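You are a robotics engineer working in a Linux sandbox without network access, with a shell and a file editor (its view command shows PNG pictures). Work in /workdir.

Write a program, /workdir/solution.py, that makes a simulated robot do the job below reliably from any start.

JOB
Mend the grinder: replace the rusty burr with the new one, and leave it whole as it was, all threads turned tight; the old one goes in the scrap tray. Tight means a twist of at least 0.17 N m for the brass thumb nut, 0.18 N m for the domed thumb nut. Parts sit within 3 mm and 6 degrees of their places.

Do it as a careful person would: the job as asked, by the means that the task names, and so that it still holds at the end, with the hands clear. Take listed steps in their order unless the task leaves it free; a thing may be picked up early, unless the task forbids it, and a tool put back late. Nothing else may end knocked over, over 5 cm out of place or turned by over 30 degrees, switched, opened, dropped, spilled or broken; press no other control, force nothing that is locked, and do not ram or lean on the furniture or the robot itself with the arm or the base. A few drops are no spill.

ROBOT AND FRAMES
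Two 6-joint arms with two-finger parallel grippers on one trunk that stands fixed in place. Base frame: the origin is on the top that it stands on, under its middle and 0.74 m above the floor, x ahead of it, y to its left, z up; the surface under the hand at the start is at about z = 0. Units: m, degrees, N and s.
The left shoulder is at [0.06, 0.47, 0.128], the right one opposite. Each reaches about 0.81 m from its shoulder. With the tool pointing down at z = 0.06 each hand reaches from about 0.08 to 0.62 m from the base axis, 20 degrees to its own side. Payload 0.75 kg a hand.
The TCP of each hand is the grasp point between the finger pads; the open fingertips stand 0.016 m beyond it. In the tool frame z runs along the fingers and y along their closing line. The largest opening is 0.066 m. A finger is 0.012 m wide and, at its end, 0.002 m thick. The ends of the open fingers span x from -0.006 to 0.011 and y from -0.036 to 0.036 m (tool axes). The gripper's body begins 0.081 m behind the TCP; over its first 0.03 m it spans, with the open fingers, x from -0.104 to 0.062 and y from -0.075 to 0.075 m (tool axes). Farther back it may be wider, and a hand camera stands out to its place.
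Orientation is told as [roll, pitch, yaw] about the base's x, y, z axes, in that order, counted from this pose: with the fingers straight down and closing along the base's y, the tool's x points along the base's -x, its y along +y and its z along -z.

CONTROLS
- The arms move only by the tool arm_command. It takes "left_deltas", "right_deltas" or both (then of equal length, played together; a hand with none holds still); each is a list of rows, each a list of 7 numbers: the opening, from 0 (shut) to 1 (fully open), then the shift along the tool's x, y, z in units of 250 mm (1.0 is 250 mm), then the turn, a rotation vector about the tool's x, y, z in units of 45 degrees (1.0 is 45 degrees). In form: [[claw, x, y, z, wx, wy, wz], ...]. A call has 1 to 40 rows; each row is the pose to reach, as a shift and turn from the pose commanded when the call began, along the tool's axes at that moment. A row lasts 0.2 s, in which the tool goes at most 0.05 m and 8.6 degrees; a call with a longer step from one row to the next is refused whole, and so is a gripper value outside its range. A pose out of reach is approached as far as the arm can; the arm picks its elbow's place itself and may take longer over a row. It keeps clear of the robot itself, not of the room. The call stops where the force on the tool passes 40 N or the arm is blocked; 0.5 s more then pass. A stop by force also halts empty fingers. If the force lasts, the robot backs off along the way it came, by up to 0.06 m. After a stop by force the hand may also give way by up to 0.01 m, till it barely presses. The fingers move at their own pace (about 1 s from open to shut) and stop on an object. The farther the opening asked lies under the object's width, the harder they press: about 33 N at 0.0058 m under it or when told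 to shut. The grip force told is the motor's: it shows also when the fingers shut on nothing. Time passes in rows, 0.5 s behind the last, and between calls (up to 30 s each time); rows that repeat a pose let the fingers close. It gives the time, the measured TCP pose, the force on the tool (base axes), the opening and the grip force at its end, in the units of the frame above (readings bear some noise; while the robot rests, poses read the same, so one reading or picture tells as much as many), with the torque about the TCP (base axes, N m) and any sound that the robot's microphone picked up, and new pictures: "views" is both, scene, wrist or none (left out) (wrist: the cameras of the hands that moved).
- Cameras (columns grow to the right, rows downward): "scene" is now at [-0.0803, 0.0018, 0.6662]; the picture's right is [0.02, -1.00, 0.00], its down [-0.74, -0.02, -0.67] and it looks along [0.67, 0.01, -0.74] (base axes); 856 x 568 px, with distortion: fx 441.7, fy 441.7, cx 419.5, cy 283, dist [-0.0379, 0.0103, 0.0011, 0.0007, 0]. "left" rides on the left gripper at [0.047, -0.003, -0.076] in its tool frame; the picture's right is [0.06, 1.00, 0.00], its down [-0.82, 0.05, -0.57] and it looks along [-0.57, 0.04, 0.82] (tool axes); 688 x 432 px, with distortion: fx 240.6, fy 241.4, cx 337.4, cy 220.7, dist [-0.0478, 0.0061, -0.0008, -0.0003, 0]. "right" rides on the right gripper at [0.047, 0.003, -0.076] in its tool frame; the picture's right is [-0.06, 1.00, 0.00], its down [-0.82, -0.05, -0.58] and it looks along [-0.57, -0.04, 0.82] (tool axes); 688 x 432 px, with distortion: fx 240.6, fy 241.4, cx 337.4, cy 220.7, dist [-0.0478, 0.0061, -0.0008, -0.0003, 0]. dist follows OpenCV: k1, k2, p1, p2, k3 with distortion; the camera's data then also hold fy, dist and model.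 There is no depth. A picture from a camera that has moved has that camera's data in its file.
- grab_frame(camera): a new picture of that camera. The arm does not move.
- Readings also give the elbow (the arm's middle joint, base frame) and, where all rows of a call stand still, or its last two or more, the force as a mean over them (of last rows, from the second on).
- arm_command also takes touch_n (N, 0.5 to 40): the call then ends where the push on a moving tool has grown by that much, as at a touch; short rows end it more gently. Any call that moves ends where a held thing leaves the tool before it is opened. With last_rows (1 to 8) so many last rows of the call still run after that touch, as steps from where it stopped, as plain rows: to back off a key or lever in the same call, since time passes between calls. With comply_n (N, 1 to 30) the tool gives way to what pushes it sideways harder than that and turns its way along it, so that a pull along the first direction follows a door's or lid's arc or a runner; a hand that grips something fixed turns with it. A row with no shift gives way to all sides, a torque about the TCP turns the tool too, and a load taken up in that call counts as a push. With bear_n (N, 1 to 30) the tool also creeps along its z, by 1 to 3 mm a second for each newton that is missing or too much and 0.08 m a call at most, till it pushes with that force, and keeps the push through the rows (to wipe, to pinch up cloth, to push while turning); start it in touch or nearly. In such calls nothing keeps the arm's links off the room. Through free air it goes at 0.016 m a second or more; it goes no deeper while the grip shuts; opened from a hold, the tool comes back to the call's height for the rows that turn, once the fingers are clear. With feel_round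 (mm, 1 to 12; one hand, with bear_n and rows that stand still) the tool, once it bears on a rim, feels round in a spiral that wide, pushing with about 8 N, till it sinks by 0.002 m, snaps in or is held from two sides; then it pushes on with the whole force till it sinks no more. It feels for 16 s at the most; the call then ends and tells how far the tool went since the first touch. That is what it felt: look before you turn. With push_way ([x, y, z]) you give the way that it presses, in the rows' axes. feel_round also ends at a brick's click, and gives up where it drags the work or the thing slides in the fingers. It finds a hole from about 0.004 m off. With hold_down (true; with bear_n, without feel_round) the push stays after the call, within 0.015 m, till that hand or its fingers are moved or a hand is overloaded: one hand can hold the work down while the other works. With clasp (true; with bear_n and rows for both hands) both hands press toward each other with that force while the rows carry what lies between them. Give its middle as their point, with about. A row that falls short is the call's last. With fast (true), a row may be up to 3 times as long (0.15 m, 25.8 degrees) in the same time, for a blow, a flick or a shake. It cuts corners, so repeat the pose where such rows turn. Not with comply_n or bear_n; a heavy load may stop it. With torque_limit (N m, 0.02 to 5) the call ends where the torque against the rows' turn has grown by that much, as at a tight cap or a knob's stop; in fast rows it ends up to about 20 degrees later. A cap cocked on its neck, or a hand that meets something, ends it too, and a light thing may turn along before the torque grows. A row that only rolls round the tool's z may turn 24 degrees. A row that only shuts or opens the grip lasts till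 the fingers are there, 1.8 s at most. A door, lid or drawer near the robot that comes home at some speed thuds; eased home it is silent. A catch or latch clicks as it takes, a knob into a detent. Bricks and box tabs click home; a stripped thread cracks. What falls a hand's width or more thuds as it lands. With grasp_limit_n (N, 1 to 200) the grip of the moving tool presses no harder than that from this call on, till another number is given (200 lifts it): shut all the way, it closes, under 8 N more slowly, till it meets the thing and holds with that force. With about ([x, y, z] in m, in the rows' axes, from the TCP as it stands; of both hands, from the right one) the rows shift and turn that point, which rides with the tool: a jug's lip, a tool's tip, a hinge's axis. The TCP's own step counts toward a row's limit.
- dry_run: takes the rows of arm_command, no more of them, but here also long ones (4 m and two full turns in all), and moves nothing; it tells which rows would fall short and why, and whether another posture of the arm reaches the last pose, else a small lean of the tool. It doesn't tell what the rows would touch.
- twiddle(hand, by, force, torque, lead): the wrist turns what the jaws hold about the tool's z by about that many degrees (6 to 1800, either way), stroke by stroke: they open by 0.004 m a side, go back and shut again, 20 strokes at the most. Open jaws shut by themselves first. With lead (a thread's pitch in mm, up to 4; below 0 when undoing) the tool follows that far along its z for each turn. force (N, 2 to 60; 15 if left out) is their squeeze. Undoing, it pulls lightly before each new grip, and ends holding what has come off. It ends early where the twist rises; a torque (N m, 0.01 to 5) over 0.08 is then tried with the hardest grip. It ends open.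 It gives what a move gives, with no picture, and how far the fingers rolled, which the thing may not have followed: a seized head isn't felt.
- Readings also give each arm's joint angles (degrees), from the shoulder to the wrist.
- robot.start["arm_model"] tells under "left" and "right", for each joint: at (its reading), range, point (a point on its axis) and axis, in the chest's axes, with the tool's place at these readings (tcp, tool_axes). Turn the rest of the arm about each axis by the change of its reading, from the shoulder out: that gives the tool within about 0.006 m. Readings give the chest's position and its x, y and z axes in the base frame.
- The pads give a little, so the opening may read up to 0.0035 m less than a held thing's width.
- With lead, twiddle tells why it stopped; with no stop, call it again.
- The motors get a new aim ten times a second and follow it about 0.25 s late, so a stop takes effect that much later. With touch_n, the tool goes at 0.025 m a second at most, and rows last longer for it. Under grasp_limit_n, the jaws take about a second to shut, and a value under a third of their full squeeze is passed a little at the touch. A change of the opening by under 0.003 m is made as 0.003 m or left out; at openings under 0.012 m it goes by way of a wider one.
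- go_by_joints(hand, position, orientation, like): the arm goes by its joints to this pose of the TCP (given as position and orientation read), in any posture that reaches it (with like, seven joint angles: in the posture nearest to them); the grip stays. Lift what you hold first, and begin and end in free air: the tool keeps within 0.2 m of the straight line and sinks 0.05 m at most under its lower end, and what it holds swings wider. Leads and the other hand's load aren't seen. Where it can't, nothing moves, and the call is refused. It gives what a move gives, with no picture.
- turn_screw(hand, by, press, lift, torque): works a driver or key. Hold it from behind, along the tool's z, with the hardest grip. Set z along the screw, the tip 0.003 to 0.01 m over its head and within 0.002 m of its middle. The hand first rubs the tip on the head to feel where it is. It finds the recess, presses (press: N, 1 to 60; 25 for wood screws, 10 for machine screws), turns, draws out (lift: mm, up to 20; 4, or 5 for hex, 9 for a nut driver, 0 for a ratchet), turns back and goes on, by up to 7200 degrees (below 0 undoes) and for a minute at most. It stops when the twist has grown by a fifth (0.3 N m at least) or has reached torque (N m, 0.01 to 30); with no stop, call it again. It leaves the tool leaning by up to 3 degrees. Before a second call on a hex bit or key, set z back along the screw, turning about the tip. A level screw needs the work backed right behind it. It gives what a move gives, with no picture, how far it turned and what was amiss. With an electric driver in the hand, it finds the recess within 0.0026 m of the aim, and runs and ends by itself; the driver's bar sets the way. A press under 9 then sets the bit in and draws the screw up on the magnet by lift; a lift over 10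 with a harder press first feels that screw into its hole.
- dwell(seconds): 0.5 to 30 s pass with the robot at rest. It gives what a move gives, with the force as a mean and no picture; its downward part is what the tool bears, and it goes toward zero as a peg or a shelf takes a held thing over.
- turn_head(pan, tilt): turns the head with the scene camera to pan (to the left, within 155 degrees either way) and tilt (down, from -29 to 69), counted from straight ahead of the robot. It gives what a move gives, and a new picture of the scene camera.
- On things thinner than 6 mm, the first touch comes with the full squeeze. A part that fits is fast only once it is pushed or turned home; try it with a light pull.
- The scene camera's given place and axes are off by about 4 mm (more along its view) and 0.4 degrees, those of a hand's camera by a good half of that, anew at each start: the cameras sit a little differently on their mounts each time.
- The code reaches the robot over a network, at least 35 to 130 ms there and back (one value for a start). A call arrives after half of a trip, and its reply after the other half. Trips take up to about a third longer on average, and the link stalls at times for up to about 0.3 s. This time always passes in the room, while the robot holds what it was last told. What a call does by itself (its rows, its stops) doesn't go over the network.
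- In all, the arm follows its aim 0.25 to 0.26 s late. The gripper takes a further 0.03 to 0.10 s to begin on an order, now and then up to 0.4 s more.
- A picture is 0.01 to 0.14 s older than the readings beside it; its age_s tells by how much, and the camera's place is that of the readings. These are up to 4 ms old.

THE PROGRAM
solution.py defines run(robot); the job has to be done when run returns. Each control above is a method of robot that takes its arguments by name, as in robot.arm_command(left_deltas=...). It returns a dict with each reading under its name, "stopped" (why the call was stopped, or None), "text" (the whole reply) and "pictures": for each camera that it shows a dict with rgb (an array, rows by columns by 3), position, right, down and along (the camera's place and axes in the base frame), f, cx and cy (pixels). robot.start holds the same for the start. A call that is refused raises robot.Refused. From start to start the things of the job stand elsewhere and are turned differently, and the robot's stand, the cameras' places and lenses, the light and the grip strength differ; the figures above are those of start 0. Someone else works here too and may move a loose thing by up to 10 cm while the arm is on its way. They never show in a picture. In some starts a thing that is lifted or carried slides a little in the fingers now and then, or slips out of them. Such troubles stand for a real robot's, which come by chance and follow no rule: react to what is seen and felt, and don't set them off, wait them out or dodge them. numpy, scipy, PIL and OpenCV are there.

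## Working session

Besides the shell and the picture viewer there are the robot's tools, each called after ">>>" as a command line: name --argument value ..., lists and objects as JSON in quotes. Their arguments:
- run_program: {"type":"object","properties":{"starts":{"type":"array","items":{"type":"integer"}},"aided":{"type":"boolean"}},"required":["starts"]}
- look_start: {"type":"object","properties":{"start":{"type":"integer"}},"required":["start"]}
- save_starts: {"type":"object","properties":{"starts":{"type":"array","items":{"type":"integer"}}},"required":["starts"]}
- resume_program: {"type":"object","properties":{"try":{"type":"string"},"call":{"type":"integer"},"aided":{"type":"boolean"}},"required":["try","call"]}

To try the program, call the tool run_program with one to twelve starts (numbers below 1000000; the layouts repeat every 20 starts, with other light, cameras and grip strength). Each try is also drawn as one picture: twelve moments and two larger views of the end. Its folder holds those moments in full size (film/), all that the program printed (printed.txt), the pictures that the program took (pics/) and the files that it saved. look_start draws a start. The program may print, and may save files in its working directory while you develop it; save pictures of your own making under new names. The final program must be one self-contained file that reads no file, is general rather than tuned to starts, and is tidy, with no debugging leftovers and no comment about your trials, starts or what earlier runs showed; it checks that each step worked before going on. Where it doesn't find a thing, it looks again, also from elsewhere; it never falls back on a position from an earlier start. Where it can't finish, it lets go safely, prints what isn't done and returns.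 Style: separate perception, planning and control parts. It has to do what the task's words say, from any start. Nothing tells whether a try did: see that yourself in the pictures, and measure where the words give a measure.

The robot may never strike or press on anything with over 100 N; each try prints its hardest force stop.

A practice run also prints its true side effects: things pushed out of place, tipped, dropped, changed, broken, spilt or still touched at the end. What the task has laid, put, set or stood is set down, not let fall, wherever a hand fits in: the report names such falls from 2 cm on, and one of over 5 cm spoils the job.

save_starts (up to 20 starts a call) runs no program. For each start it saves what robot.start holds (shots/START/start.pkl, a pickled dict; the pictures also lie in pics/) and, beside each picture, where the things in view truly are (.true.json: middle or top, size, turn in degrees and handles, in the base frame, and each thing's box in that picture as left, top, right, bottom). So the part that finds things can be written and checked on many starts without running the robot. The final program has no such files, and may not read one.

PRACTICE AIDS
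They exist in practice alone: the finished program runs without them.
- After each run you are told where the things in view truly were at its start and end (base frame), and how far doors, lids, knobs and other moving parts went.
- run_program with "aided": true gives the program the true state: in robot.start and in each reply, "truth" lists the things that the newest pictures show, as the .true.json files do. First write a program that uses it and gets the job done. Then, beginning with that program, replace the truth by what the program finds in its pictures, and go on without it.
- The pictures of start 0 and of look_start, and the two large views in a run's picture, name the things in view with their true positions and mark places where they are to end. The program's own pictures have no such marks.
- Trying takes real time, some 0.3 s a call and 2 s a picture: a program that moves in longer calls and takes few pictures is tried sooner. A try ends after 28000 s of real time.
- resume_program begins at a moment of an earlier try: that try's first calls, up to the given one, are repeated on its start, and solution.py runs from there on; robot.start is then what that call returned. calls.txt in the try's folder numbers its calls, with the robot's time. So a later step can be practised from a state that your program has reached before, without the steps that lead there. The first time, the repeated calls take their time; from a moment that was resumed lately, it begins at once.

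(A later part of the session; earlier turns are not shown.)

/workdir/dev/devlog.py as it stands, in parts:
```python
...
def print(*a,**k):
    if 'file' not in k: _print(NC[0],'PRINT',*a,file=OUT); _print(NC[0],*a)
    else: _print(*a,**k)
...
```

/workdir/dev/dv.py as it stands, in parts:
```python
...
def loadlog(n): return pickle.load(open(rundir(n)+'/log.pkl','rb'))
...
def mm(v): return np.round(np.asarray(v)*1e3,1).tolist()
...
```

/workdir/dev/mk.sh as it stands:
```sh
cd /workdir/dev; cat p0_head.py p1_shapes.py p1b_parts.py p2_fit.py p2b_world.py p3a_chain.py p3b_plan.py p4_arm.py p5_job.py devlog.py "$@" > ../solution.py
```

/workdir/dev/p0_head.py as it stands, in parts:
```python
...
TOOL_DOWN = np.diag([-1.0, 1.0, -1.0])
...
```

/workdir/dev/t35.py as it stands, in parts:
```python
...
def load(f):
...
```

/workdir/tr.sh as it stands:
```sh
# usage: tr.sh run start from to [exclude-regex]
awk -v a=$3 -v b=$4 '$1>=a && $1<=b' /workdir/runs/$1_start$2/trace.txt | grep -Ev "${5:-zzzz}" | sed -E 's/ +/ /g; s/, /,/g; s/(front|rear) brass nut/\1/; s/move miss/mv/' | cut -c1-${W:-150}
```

>>> run_program --starts '[2,17,0,5]' --aided true

```text
start 2: the program ran to its end; ended at 1184 s after 485 calls; force stops 0; side effects: cm burr old was dropped, not set down; picture: runs/019_start2/film.png
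truly, at the start (base frame, m): grounds drawer middle [0.272, 0.06, 0.045], turned -90.0 degrees; burr middle [0.329, -0.094, 0.03], turned -141.0 degrees; iron hopper middle [0.295, 0.06, 0.124], turned -90.0 degrees; crank middle [0.295, 0.017, 0.169], turned -90.0 degrees; brass thumb nut middle [0.238, 0.117, 0.109], turned -90.0 degrees; brass thumb nut middle [0.352, 0.003, 0.109], turned -90.0 degrees; domed thumb nut middle [0.295, 0.06, 0.173], turned -90.0 degrees; rusty burr middle [0.295, 0.06, 0.115], turned -90.0 degrees; scrap top [0.28, -0.365, 0.004], turned -90.0 degrees; coffee grinder middle [0.295, 0.06, 0.092], turned -90.0 degrees; grinder parts board middle [0.355, 0.06, 0.006], turned -90.0 degrees; scrap tray middle [0.28, -0.365, 0.011], turned -90.0 degrees; grinder leaflet middle [0.652, 0.102, 0.133], turned -96.0 degrees
truly, at the end (base frame, m): grounds drawer middle [0.271, 0.059, 0.045], turned -91.0 degrees; burr middle [0.332, -0.105, 0.03], turned -138.0 degrees; iron hopper middle [0.29, 0.296, 0.039], turned -91.0 degrees; crank middle [0.397, 0.273, 0.03], turned 93.0 degrees; brass thumb nut middle [0.302, 0.163, 0.02], turned -38.0 degrees; brass thumb nut middle [0.246, -0.1, 0.02], turned -111.0 degrees; domed thumb nut middle [0.416, 0.193, 0.022], turned -6.0 degrees; rusty burr middle [0.332, -0.063, 0.028], turned 154.0 degrees; scrap top [0.28, -0.365, 0.004], turned -90.0 degrees; scrap tray middle [0.28, -0.365, 0.011], turned -90.0 degrees
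71 DROP domed nut [0.41, 0.2, 0.1]
73 Setback: the domed nut slipped out of the hand
100 DROP crank [0.4, 0.24, 0.09]
102 Setback: the crank slipped out of the hand
177 DROP front brass nut [0.3, 0.17, 0.16]
179 Setback: the front brass nut slipped out of the hand
358 DROP rusty burr [0.33, -0.01, 0.22]
360 Setback: the rusty burr slipped out of the hand
371 Setback: the rusty burr cannot be reached
383 Setback: the rusty burr cannot be reached
394 Setback: the rusty burr cannot be reached
405 Setback: the rusty burr cannot be reached
416 Setback: the rusty burr cannot be reached
427 Setback: the rusty burr cannot be reached
438 Setback: the rusty burr cannot be reached
449 Setback: the rusty burr cannot be reached
460 Setback: the rusty burr cannot be reached
471 Setback: the rusty burr cannot be reached
482 Setback: the rusty burr cannot be reached
482 Not finished: too much went wrong. Not in place: domed nut, crank, front brass nut, rear brass nut, hopper, rusty burr, new burr.
485 cpu 343

start 17: the program ran to its end; ended at 2166 s after 1102 calls; force stops 0; side effects: none; picture: runs/019_start17/film.png
truly, at the start (base frame, m): grounds drawer middle [0.222, -0.04, 0.045], turned -90.0 degrees; burr middle [0.273, 0.1, 0.03], turned 38.0 degrees; iron hopper middle [0.245, -0.04, 0.124], turned -90.0 degrees; crank middle [0.245, -0.083, 0.169], turned -90.0 degrees; brass thumb nut middle [0.188, 0.017, 0.109], turned -90.0 degrees; brass thumb nut middle [0.302, -0.097, 0.109], turned -90.0 degrees; domed thumb nut middle [0.245, -0.04, 0.173], turned -90.0 degrees; rusty burr middle [0.245, -0.04, 0.115], turned -90.0 degrees; scrap top [0.23, -0.465, 0.004], turned -90.0 degrees; coffee grinder middle [0.245, -0.04, 0.092], turned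 -90.0 degrees; scrap tray middle [0.23, -0.465, 0.011], turned -90.0 degrees; grinder parts board middle [0.305, -0.04, 0.006], turned -90.0 degrees; grinder leaflet middle [0.608, -0.054, 0.133], turned -93.0 degrees
truly, at the end (base frame, m): grounds drawer middle [0.222, -0.04, 0.045], turned -90.0 degrees; burr middle [0.245, -0.041, 0.115], turned 37.0 degrees; iron hopper middle [0.245, -0.039, 0.124], turned -90.0 degrees; crank middle [0.368, -0.322, 0.03], turned -90.0 degrees; brass thumb nut middle [0.047, 0.179, 0.008], turned -165.0 degrees; brass thumb nut middle [0.361, 0.0, 0.02], turned 165.0 degrees; domed thumb nut middle [0.366, -0.198, 0.022], turned -81.0 degrees; rusty burr middle [0.237, -0.467, 0.022], turned -165.0 degrees; scrap top [0.23, -0.465, 0.004], turned -90.0 degrees; scrap tray middle [0.23, -0.465, 0.011], turned -90.0 degrees
190 Setback: the front brass nut is not where it should be
225 DROP front brass nut [0.18, 0.1, 0.12]
227 Setback: the front brass nut slipped out of the hand
316 DROP rear brass nut [0.3, -0.1, 0.15]
318 Setback: the rear brass nut slipped out of the hand
420 Setback: the new burr slipped out of the hand
528 Setback: the rear brass nut is not where it should be
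670 Setback: the rear brass nut cannot be reached
719 Setback: the rear brass nut cannot be reached
764 Setback: the rear brass nut cannot be reached
812 Setback: the rear brass nut cannot be reached
857 Setback: the rear brass nut cannot be reached
906 Setback: the rear brass nut cannot be reached
955 Setback: the rear brass nut cannot be reached
1000 Setback: the rear brass nut cannot be reached
1051 Setback: the rear brass nut cannot be reached
1098 Setback: the rear brass nut cannot be reached
1098 Not finished: too much went wrong. Not in place: domed nut, crank, front brass nut, rear brass nut.
1102 cpu 673

start 0: the program ran to its end; ended at 1075 s after 263 calls; force stops 0; side effects: none; picture: runs/019_start0/film.png
truly, at the start (base frame, m): grounds drawer middle [0.272, 0.11, 0.045], turned -90.0 degrees; burr middle [0.287, 0.322, 0.03], turned -175.0 degrees; iron hopper middle [0.295, 0.11, 0.124], turned -90.0 degrees; crank middle [0.295, 0.067, 0.169], turned -90.0 degrees; brass thumb nut middle [0.238, 0.167, 0.109], turned -90.0 degrees; brass thumb nut middle [0.352, 0.053, 0.109], turned -90.0 degrees; domed thumb nut middle [0.295, 0.11, 0.173], turned -90.0 degrees; rusty burr middle [0.295, 0.11, 0.115], turned -90.0 degrees; scrap top [0.28, -0.315, 0.004], turned -90.0 degrees; coffee grinder middle [0.295, 0.11, 0.092], turned -90.0 degrees; grinder parts board middle [0.355, 0.11, 0.006], turned -90.0 degrees; scrap tray middle [0.28, -0.315, 0.011], turned -90.0 degrees; grinder leaflet middle [0.648, 0.134, 0.133], turned -87.0 degrees
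truly, at the end (base frame, m): grounds drawer middle [0.272, 0.11, 0.045], turned -90.0 degrees; burr middle [0.287, 0.322, 0.03], turned -175.0 degrees; iron hopper middle [0.295, 0.11, 0.124], turned -90.0 degrees; crank middle [0.295, 0.065, 0.163], turned -89.0 degrees; brass thumb nut middle [0.238, 0.167, 0.109], turned -90.0 degrees; brass thumb nut middle [0.352, 0.053, 0.109], turned -90.0 degrees; domed thumb nut middle [0.317, 0.116, 0.122], turned 117.0 degrees; rusty burr middle [0.294, 0.11, 0.115], turned -90.0 degrees; scrap top [0.28, -0.315, 0.004], turned -90.0 degrees; scrap tray middle [0.28, -0.315, 0.011], turned -90.0 degrees; coffee grinder middle [0.295, 0.11, 0.092], turned -90.0 degrees
68 DROP domed nut [0.3, 0.11, 0.21]
70 Setback: the domed nut slipped out of the hand
117 Setback: the domed nut cannot be reached
128 Setback: the domed nut cannot be reached
139 Setback: the domed nut cannot be reached
150 Setback: the domed nut cannot be reached
161 Setback: the domed nut cannot be reached
172 Setback: the domed nut cannot be reached
183 Setback: the domed nut cannot be reached
194 Setback: the domed nut cannot be reached
205 Setback: the domed nut cannot be reached
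216 Setback: the domed nut cannot be reached
227 Setback: the domed nut cannot be reached
238 Setback: the domed nut cannot be reached
249 Setback: the domed nut cannot be reached
260 Setback: the domed nut cannot be reached
260 Not finished: too much went wrong. Not in place: domed nut, rusty burr, new burr.
263 cpu 572

start 5: the program ran to its end; ended at 832 s after 228 calls; force stops 0; side effects: none; picture: runs/019_start5/film.png
truly, at the start (base frame, m): grounds drawer middle [0.271, 0.06, 0.045], turned -90.0 degrees; burr middle [0.261, 0.228, 0.03], turned -107.0 degrees; iron hopper middle [0.295, 0.06, 0.124], turned -90.0 degrees; crank middle [0.295, 0.017, 0.169], turned -90.0 degrees; brass thumb nut middle [0.238, 0.117, 0.109], turned -90.0 degrees; brass thumb nut middle [0.352, 0.003, 0.109], turned -90.0 degrees; domed thumb nut middle [0.295, 0.06, 0.173], turned -90.0 degrees; rusty burr middle [0.295, 0.06, 0.115], turned -90.0 degrees; scrap top [0.28, -0.365, 0.004], turned -90.0 degrees; coffee grinder middle [0.295, 0.06, 0.092], turned -90.0 degrees; grinder parts board middle [0.355, 0.06, 0.006], turned -90.0 degrees; scrap tray middle [0.28, -0.365, 0.011], turned -90.0 degrees
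truly, at the end (base frame, m): grounds drawer middle [0.271, 0.06, 0.045], turned -90.0 degrees; burr middle [0.261, 0.228, 0.03], turned -107.0 degrees; iron hopper middle [0.295, 0.06, 0.124], turned -90.0 degrees; crank middle [0.296, 0.015, 0.163], turned -89.0 degrees; brass thumb nut middle [0.238, 0.117, 0.109], turned -90.0 degrees; brass thumb nut middle [0.352, 0.003, 0.109], turned -90.0 degrees; domed thumb nut middle [0.319, 0.066, 0.128], turned 0.0 degrees; rusty burr middle [0.294, 0.06, 0.115], turned -90.0 degrees; scrap top [0.28, -0.365, 0.004], turned -90.0 degrees; scrap tray middle [0.28, -0.365, 0.011], turned -90.0 degrees
70 DROP domed nut [0.32, 0.08, 0.21]
72 Setback: the domed nut slipped out of the hand
82 Setback: the domed nut cannot be reached
93 Setback: the domed nut cannot be reached
104 Setback: the domed nut cannot be reached
115 Setback: the domed nut cannot be reached
126 Setback: the domed nut cannot be reached
137 Setback: the domed nut cannot be reached
148 Setback: the domed nut cannot be reached
159 Setback: the domed nut cannot be reached
170 Setback: the domed nut cannot be reached
181 Setback: the domed nut cannot be reached
192 Setback: the domed nut cannot be reached
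203 Setback: the domed nut cannot be reached
214 Setback: the domed nut cannot be reached
225 Setback: the domed nut cannot be reached
225 Not finished: too much went wrong. Not in place: domed nut, rusty burr, new burr.
228 cpu 384
```

```bash
cd /workdir; mkdir -p dev/old19; cp dev/p*.py dev/devlog.py dev/old19/; X="feel miss|move miss|fix|travel|take_in|survey|WITHDRAW"; W=230 sh tr.sh 019 2 360 372 "$X"; echo; W=230 sh tr.sh 019 17 184 191 "$X"; W=230 sh tr.sh 019 17 318 335 "$X";W=230 sh tr.sh 019 17 412 430 "$X"; W=230 sh tr.sh 019 17 520 545 "$X"; echo; W=200 sh tr.sh 019 5 72 82 "$X"
```

```text
360 PRINT Setback: the rusty burr slipped out of the hand
363 FIND rusty burr ([330,-10,187],1,-9) t 796.4
366 guesses rusty burr [('0.95 0.73/51',([309,-53,33],109,-25)),('0.79 0.65/47',([154,-49,20],111,1)),('0.76 0.60/57',([360,132,119],103,179))] TRUE d=[-7,3,-1] tilt 108 yaw 154.0
371 guesses rusty burr [('0.96 0.74/54',([310,-54,35],109,-25)),('0.70 0.48/46',([299,-63,30],98,39)),('0.63 0.36/23',([332,-52,31],110,-138))] TRUE d=[-7,3,1] tilt 108 yaw 154.0
371 guesses rusty burr [('0.91 0.70/37',([311,-53,34],109,-27)),('0.66 0.49/28',([318,-72,32],108,77)),('0.65 0.53/51',([344,-28,33],123,-126))] TRUE d=[-6,3,0] tilt 108 yaw 154.0
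371 recognise rusty burr ([310,-53,35],109,-25) TRUE d=[-7,3,1] tilt 108 yaw 154.0
371 BRING rusty burr tray t 820.7
371 PRINT Setback: the rusty burr cannot be reached

187 pull False p [182.7,18.0,128.5] F [1.8,-6.7,5.0] Tz -0.06 w 23.4/33
188 roll 3 75.0 p [186.2,19.9,126.8] F [1.9,-0.9,0.4] Tz 0.01 w 34.6/1 yaw -79
189 sight front False 0.34/22#1 [0.0,0.0,6.1] tl 0 TRUE d=[-7,-4,0] tilt 39 yaw -105.0
190 sight front False 0.40/26#1 [0.0,0.0,6.1] tl 0 TRUE d=[-7,-4,0] tilt 39 yaw -105.0
190 PRINT Setback: the front is not where it should be
318 PRINT Setback: the rear slipped out of the hand
321 FIND rear ([301,-101,130],1,73) t 766.6
324 on_seat rear 0.28/20#3 None TRUE d=[-47,-179,-8] tilt 0 yaw -165.0 at [0.047,0.179,0.008]
326 on_seat rear 0.12/9#0 None TRUE d=[-47,-179,-8] tilt 0 yaw -165.0 at [0.047,0.179,0.008]
328 guesses rear [('1.08 0.81/67',([461,9,16],177,117)),('0.97 0.59/43',([456,-4,18],52,177)),('0.77 0.72/56',([462,0,8],50,159))] TRUE d=[4,4,-12] tilt 180 yaw -49.0
330 guesses rear [('1.08 0.91/75',([454,0,30],179,-73)),('1.03 0.81/58',([454,0,9],0,0)),('0.97 0.58/45',([463,-1,17],171,-4))] TRUE d=[-3,-5,2] tilt 180 yaw -49.0
330 recognise rear ([454,0,30],179,-54) TRUE d=[-3,-5,2] tilt 180 yaw -49.0
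330 BRING hopper aside t 796.6
330 TAKE hopper right lean 0 t 796.6
334 sight hopper True 0.90/74#3 [0.0,0.0,0.0] [-0.0,-0.0,-1.0] TRUE d=[-6,-1,0] tilt 0 yaw -90.0
413 sight new burr True 0.78/73#0 [268.1,99.7,12.2] tl 1 TRUE d=[-5,-1,0] tilt 0 yaw 38.0
419 load 0.75/49#1 H [6.7,-0.0,38.3] rel [25.1,142.5,-61.1] [1.8,0.6,-0.2] TRUE d=[-5,0,1] tilt 0 yaw 38.0
420 >> stopped in row 4 (left hand): the held thing left the tool; the commanded pose is now the measured one
420 PRINT Setback: the new burr slipped out of the hand
422 FIND new burr ([269,80,102],1,0) t 924.8
425 guesses new burr [('1.12 0.84/80',([272,91,13],0,0)),('0.74 0.60/56',([312,-111,121],108,180)),('0.74 0.66/50',([107,124,20],108,0))] TRUE d=[-5,0,0] tilt 0 yaw 38.0
429 guesses new burr [('1.10 0.81/76',([272,91,12],0,0)),('0.72 0.53/21',([272,91,47],178,-123)),('0.67 0.51/49',([278,79,34],100,95))] TRUE d=[-5,0,0] tilt 0 yaw 38.0
429 guesses new burr [('1.03 0.73/69',([272,91,12],0,0)),('0.66 0.53/21',([272,91,48],178,-112)),('0.66 0.47/34',([260,105,32],113,-32))] TRUE d=[-5,0,-1] tilt 0 yaw 38.0
429 recognise new burr ([272,91,12],0,0) TRUE d=[-5,0,0] tilt 0 yaw 38.0
429 BRING new burr seat t 939.4
429 TAKE new burr left lean 10 t 939.4
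523 sight hopper True 0.52/78#0 [-1.8,0.7,1.0] [-0.0,2.0,-0.0] TRUE d=[-5,-1,1] tilt 0 yaw -90.0
523 BRING rear seat t 1053.4
523 TAKE rear right lean 15 t 1053.4
528 sight rear True 0.92/66#1 [453.5,2.2,9.2] tl 3 TRUE d=[-3,-3,-3] tilt 180 yaw -49.0
528 PRINT Setback: the rear is not where it should be
530 FIND rear ([454,2,9],3,0) t 1080.0
536 guesses rear [('0.98 0.59/49',([459,-1,17],174,-60)),('0.95 0.61/44',([451,-1,19],45,122)),('0.78 0.67/48',([490,-152,6],50,-1))] TRUE d=[1,-6,-11] tilt 180 yaw -49.0
542 guesses rear [('1.10 0.86/71',([454,1,31],179,-130)),('1.01 0.81/58',([453,1,10],0,0)),('0.93 0.60/43',([462,-4,8],44,139))] TRUE d=[-3,-4,3] tilt 180 yaw -49.0
542 recognise rear ([453,1,31],179,-123) TRUE d=[-4,-4,3] tilt 180 yaw -49.0
542 BRING rear seat t 1120.9
542 TAKE rear left lean 38 t 1120.9

72 PRINT Setback: the domed nut slipped out of the hand
75 FIND domed nut ([316,85,187],1,165) t 190.8
78 guesses domed nut [('0.87 0.58/21',([330,37,107],41,101)),('0.66 0.62/60',([266,151,25],88,-90)),('0.61 0.43/10',([332,69,106],47,-121))] TRUE d=[10,-22,-14] tilt 140 yaw 0.0 at [0.319,0.066,0.128]
82 guesses domed nut [('0.93 0.72/29',([338,42,107],44,159)),('0.90 0.73/24',([343,50,108],40,-162)),('0.85 0.56/24',([329,51,120],134,-69))] TRUE d=[13,-21,-14] tilt 140 yaw 0.0 at [0.319,0.066,0.128
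82 guesses domed nut [('0.51 0.42/18',([319,24,107],46,161)),('0.50 0.38/12',([297,20,107],46,21)),('0.46 0.35/13',([297,24,107],46,-20))] TRUE d=[-7,-39,-14] tilt 140 yaw 0.0 at [0.319,0.066,0.128]
82 recognise domed nut ([338,42,107],44,159) TRUE d=[13,-21,-14] tilt 140 yaw 0.0 at [0.319,0.066,0.128]
82 BRING domed nut aside t 213.5
82 PRINT Setback: the domed nut cannot be reached
```

```bash
cd /workdir/runs; for d in 01[4-9]_*; do n=$(grep -c "left the tool" $d/trace.txt 2>/dev/null); [ "$n" != "0" ] && { echo "$d: $(grep -E '>>.*left the tool' $d/trace.txt | sed -E 's/ +>> / /; s/: the held.*//; s/stopped in //' | tr '\n' ';')"; }; done; cd ..; W=170 sh tr.sh 019 17 172 190 "fix"; W=170 sh tr.sh 019 17 409 421 "fix"
```

```text
015_start2: 238 heard: thud | row 5 (left hand);325 row 1 (right hand);
016_start14: 184 row 4 (left hand);185 row 8 (left hand);
016_start3: 363 row 4 (left hand);
016_start8: 459 row 5 (left hand);
017_start2: 1426 row 1 (left hand);
017_start3: 546 row 6 (left hand);720 row 5 (left hand);842 row 9 (left hand);
018_start2: 989 heard: thud | row 11 (left hand);1362 row 16 (left hand);1631 row 3 (left hand);
019_start17: 420 row 4 (left hand);
172 roll 3 -75.0 p [185.4,15.0,125.9] F [-0.5,5.2,1.8] Tz -0.02 w 24.7/33 yaw -5
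174 pull False p [185.5,15.0,126.0] F [-1.3,5.0,-0.9] Tz -0.01 w 24.7/33
175 roll 3 75.0 p [185.8,14.5,128.0] F [-0.7,1.0,0.0] Tz 0.02 w 34.8/0 yaw -80
176 sight front True 0.82/59#0 [0.1,-0.0,5.9] tl 0 TRUE d=[-3,-2,0] tilt 0 yaw -114.0
181 roll 3 -75.0 p [184.0,15.6,125.1] F [0.7,-2.0,3.9] Tz 0.0 w 23.4/33 yaw -5
187 pull False p [182.7,18.0,128.5] F [1.8,-6.7,5.0] Tz -0.06 w 23.4/33
188 roll 3 75.0 p [186.2,19.9,126.8] F [1.9,-0.9,0.4] Tz 0.01 w 34.6/1 yaw -79
189 sight front False 0.34/22#1 [0.0,0.0,6.1] tl 0 TRUE d=[-7,-4,0] tilt 39 yaw -105.0
190 sight front False 0.40/26#1 [0.0,0.0,6.1] tl 0 TRUE d=[-7,-4,0] tilt 39 yaw -105.0
190 PRINT Setback: the front is not where it should be
190 WITHDRAW
409 mv [2.0,-2.0,3.4] p [269.7,99.4,79.9] F [0.8,-1.5,2.7] Tz -0.02 w 32.8/0
410 sight new burr True 0.79/74#0 [268.3,99.5,11.8] tl 1 TRUE d=[-5,-1,-1] tilt 0 yaw 38.0
412 mv [-0.1,-0.2,0.6] p [267.8,101.0,55.0] F [0.0,-1.7,1.4] Tz -0.02 w 32.8/0
413 sight new burr True 0.78/73#0 [268.1,99.7,12.2] tl 1 TRUE d=[-5,-1,0] tilt 0 yaw 38.0
417 mv [-1.6,1.3,-7.0] p [266.2,102.8,67.2] F [-0.2,0.2,-5.2] Tz -0.03 w 22.1/33
418 mv [-0.8,0.4,0.5] p [266.9,101.9,74.8] F [-0.2,-1.8,-4.0] Tz 0.0 w 22.1/33
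419 load 0.75/49#1 H [6.7,-0.0,38.3] rel [25.1,142.5,-61.1] [1.8,0.6,-0.2] TRUE d=[-5,0,1] tilt 0 yaw 38.0
420 >> stopped in row 4 (left hand): the held thing left the tool; the commanded pose is now the measured one
420 PRINT Setback: the new burr slipped out of the hand
420 WITHDRAW
```

```bash
cd /workdir/dev; export OMP_NUM_THREADS=1; cat > t42.py <<'E'
from dv import *
run=eval(sys.argv[1]); a,b=int(sys.argv[2]),int(sys.argv[3]); R=None
for name,k,r,n in loadlog(run):
    if name=='arm_command':
        side='left' if 'left_deltas' in k else 'right'; rows=k[side+'_deltas']
        if a<=n<=b: print(n,len(rows),'op %.0f'%(rows[-1][0]*66),'cmd',mm(R@np.array(rows[-1][1:4])*.25),(R@np.array(rows[-1][4:])*45).round(1).tolist(),'p',mm(r[side+'_position']),r[side+'_orientation'],'F',r[side+'_wrist_force'],'w',r[side+'_grip_width'])
        R=Rotation.from_euler('xyz',r[side+'_orientation'],degrees=True).as_matrix()@TOOL_DOWN
E
python t42.py "(19,17)" 166 188
```

```text
166 6 op 0 cmd [0.0, 0.0, 0.0] [-3.3, 0.2, 74.9] p [188.8, 13.5, 123.6] [0.1, -2.6, -3.7] F [-0.6, 5.1, 0.1] w 0.0234
167 1 op 0 cmd [1.0, -0.8, 8.2] [-0.6, -0.3, 0.1] p [188.8, 13.4, 123.7] [0.3, -2.6, -3.5] F [-0.7, 4.7, -12.5] w 0.0234
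168 1 op 0 cmd [-0.3, 1.0, -7.9] [0.9, 0.2, 0.2] p [188.8, 13.4, 123.7] [0.3, -2.5, -3.0] F [-1.4, 2.6, -1.6] w 0.0234
169 6 op 34 cmd [0.0, 0.0, 0.0] [3.3, 0.2, -74.9] p [188.7, 13.3, 125.5] [2.5, -0.3, -77.7] F [-1.0, 4.3, -1.6] w 0.0343
171 1 op 34 cmd [0.1, 0.1, 1.8] [0.2, 0.0, 0.1] p [188.7, 13.3, 125.5] [2.5, -0.3, -77.8] F [-0.5, 1.8, -1.4] w 0.0343
172 6 op 0 cmd [0.0, 0.0, 0.0] [-3.3, -0.3, 74.9] p [188.4, 13.3, 125.7] [0.5, -2.5, -3.2] F [-0.5, 5.2, 1.8] w 0.0247
173 1 op 0 cmd [-0.1, -1.1, 8.2] [-0.6, -0.2, -0.1] p [188.5, 13.3, 125.8] [0.8, -2.4, -3.0] F [-0.6, 3.4, -16.0] w 0.0247
174 1 op 0 cmd [-0.2, 1.0, -7.9] [1.0, 0.3, 0.2] p [188.5, 13.3, 125.8] [0.8, -2.4, -3.0] F [-1.3, 5.0, -0.9] w 0.0247
175 6 op 34 cmd [0.0, 0.0, 0.0] [3.2, 0.9, -74.9] p [188.8, 12.8, 127.8] [2.5, 0.0, -77.4] F [-0.7, 1.0, 0.0] w 0.0348
177 1 op 34 cmd [0.3, 1.5, 2.7] [-1.0, 0.1, -0.4] p [188.8, 11.7, 126.7] [2.6, -0.3, -78.3] F [1.5, -6.9, 1.1] w 0.0348
178 1 op 34 cmd [-0.5, 1.8, -1.1] [-0.3, 0.3, 0.5] p [187.8, 13.3, 123.4] [2.2, -0.2, -78.2] F [2.9, -7.9, 1.0] w 0.0348
179 1 op 34 cmd [0.9, -0.8, 3.9] [-0.5, -0.2, 0.3] p [188.5, 13.2, 126.3] [2.2, -1.0, -78.0] F [2.4, -7.6, -0.2] w 0.0348
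180 1 op 34 cmd [-0.9, 0.8, -6.2] [0.7, 0.2, -0.1] p [187.8, 14.1, 124.8] [2.0, -0.8, -77.8] F [1.6, -4.9, 1.4] w 0.0348
181 6 op 0 cmd [0.0, 0.0, 0.0] [-2.8, 0.5, 74.9] p [186.9, 14.0, 124.8] [-0.2, -2.2, -2.9] F [0.7, -2.0, 3.9] w 0.0234
182 1 op 0 cmd [-0.9, -0.2, 6.5] [-0.5, -0.1, -0.0] p [186.7, 14.0, 124.8] [-0.2, -2.1, -2.7] F [1.3, -7.0, -0.9] w 0.0234
183 1 op 0 cmd [0.0, 0.0, 1.8] [0.0, -0.0, -0.0] p [186.7, 14.0, 124.8] [-0.2, -2.1, -2.8] F [0.5, -4.3, -3.3] w 0.0234
184 1 op 0 cmd [0.0, -0.0, 1.8] [-0.0, -0.0, 0.1] p [186.7, 14.0, 125.3] [-0.2, -2.1, -2.8] F [1.4, -6.2, -4.3] w 0.0234
185 1 op 0 cmd [0.0, 0.0, 1.8] [0.0, -0.0, 0.0] p [186.5, 13.9, 126.5] [-0.1, -2.1, -2.8] F [0.5, -4.9, -4.4] w 0.0234
186 1 op 0 cmd [0.0, 0.0, 1.8] [0.0, -0.0, 0.0] p [185.9, 16.3, 128.3] [0.4, -1.9, -2.8] F [-0.2, -0.5, -3.3] w 0.0234
187 1 op 0 cmd [-1.4, 3.4, -11.6] [1.3, 0.5, 0.1] p [185.7, 16.4, 128.1] [0.3, -1.8, -2.5] F [1.8, -6.7, 5.0] w 0.0234
188 6 op 34 cmd [0.0, 0.0, 0.0] [2.4, 0.3, -75.0] p [189.2, 18.3, 126.5] [2.0, 0.0, -77.0] F [1.9, -0.9, 0.4] w 0.0346
```

```bash
cd /workdir/dev; export OMP_NUM_THREADS=1; cat > t43.py <<'E'
from dv import *
import re
for d in sorted(glob.glob('/workdir/runs/01[6-9]_*')):
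    L={l[3]:l for l in pickle.load(open(d+'/log.pkl','rb')) if l[0]=='arm_command'}; F=[];T=[]
    for l in open(d+'/trace.txt'):
        m=re.match(r'(\d+) +pull (\w+)',l)
        if not m or int(m[1]) not in L: continue
        n=int(m[1]); side='left' if 'left_deltas' in L[n][1] else 'right'; k=n
        while k in L and len(L[k][1][side+'_deltas'])<4: k-=1
        if k not in L: continue
        z=[L[i][2][side+'_position'][2] for i in range(k,n+1)]; f=[L[i][2][side+'_wrist_force'][2] for i in range(k+1,n+1)]
        if f: (T if m[2]=='True' else F).append((round((max(z)-z[0])*1e3,1),-min(f)))
    if F: print(d[-11:],len(F),'False: rise',sorted(r for r,_ in F)[-3:],'pull %.0f..%.0f'%(min(p for _,p in F),max(p for _,p in F)),'True pull',[round(p) for _,p in T])
E
python t43.py
```

```text
/016_start5 2 False: rise [0.0, 2.3] pull 3..9 True pull [3, 4, 3]
/016_start9 1 False: rise [2.9] pull 4..4 True pull [4, 4]
017_start16 6 False: rise [0.1, 0.3, 0.3] pull 8..14 True pull [4, 4, 3]
017_start19 5 False: rise [0.2, 0.2, 0.2] pull 5..13 True pull [4, 4, 4]
/017_start2 6 False: rise [0.1, 0.1, 0.2] pull 8..16 True pull [3, 3, 3]
/017_start3 5 False: rise [0.1, 0.1, 0.1] pull 8..13 True pull [4, 4, 3]
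/018_start1 5 False: rise [0.1, 0.1, 0.2] pull 8..15 True pull [4, 4, 2]
018_start17 4 False: rise [0.0, 0.1, 0.1] pull 10..14 True pull [3, 4, 3]
018_start18 5 False: rise [0.1, 0.1, 0.2] pull 9..13 True pull [4, 4, 2]
/018_start2 5 False: rise [0.1, 0.1, 0.3] pull 9..16 True pull [3, 4, 3, 4, 4, 3]
/019_start0 1 False: rise [0.0] pull 10..10 True pull [3]
019_start17 6 False: rise [0.1, 0.1, 3.5] pull 4..16 True pull [3, 3]
/019_start2 6 False: rise [0.1, 0.1, 0.2] pull 8..12 True pull [3, 4, 6]
/019_start5 1 False: rise [0.2] pull 10..10 True pull [3]
```

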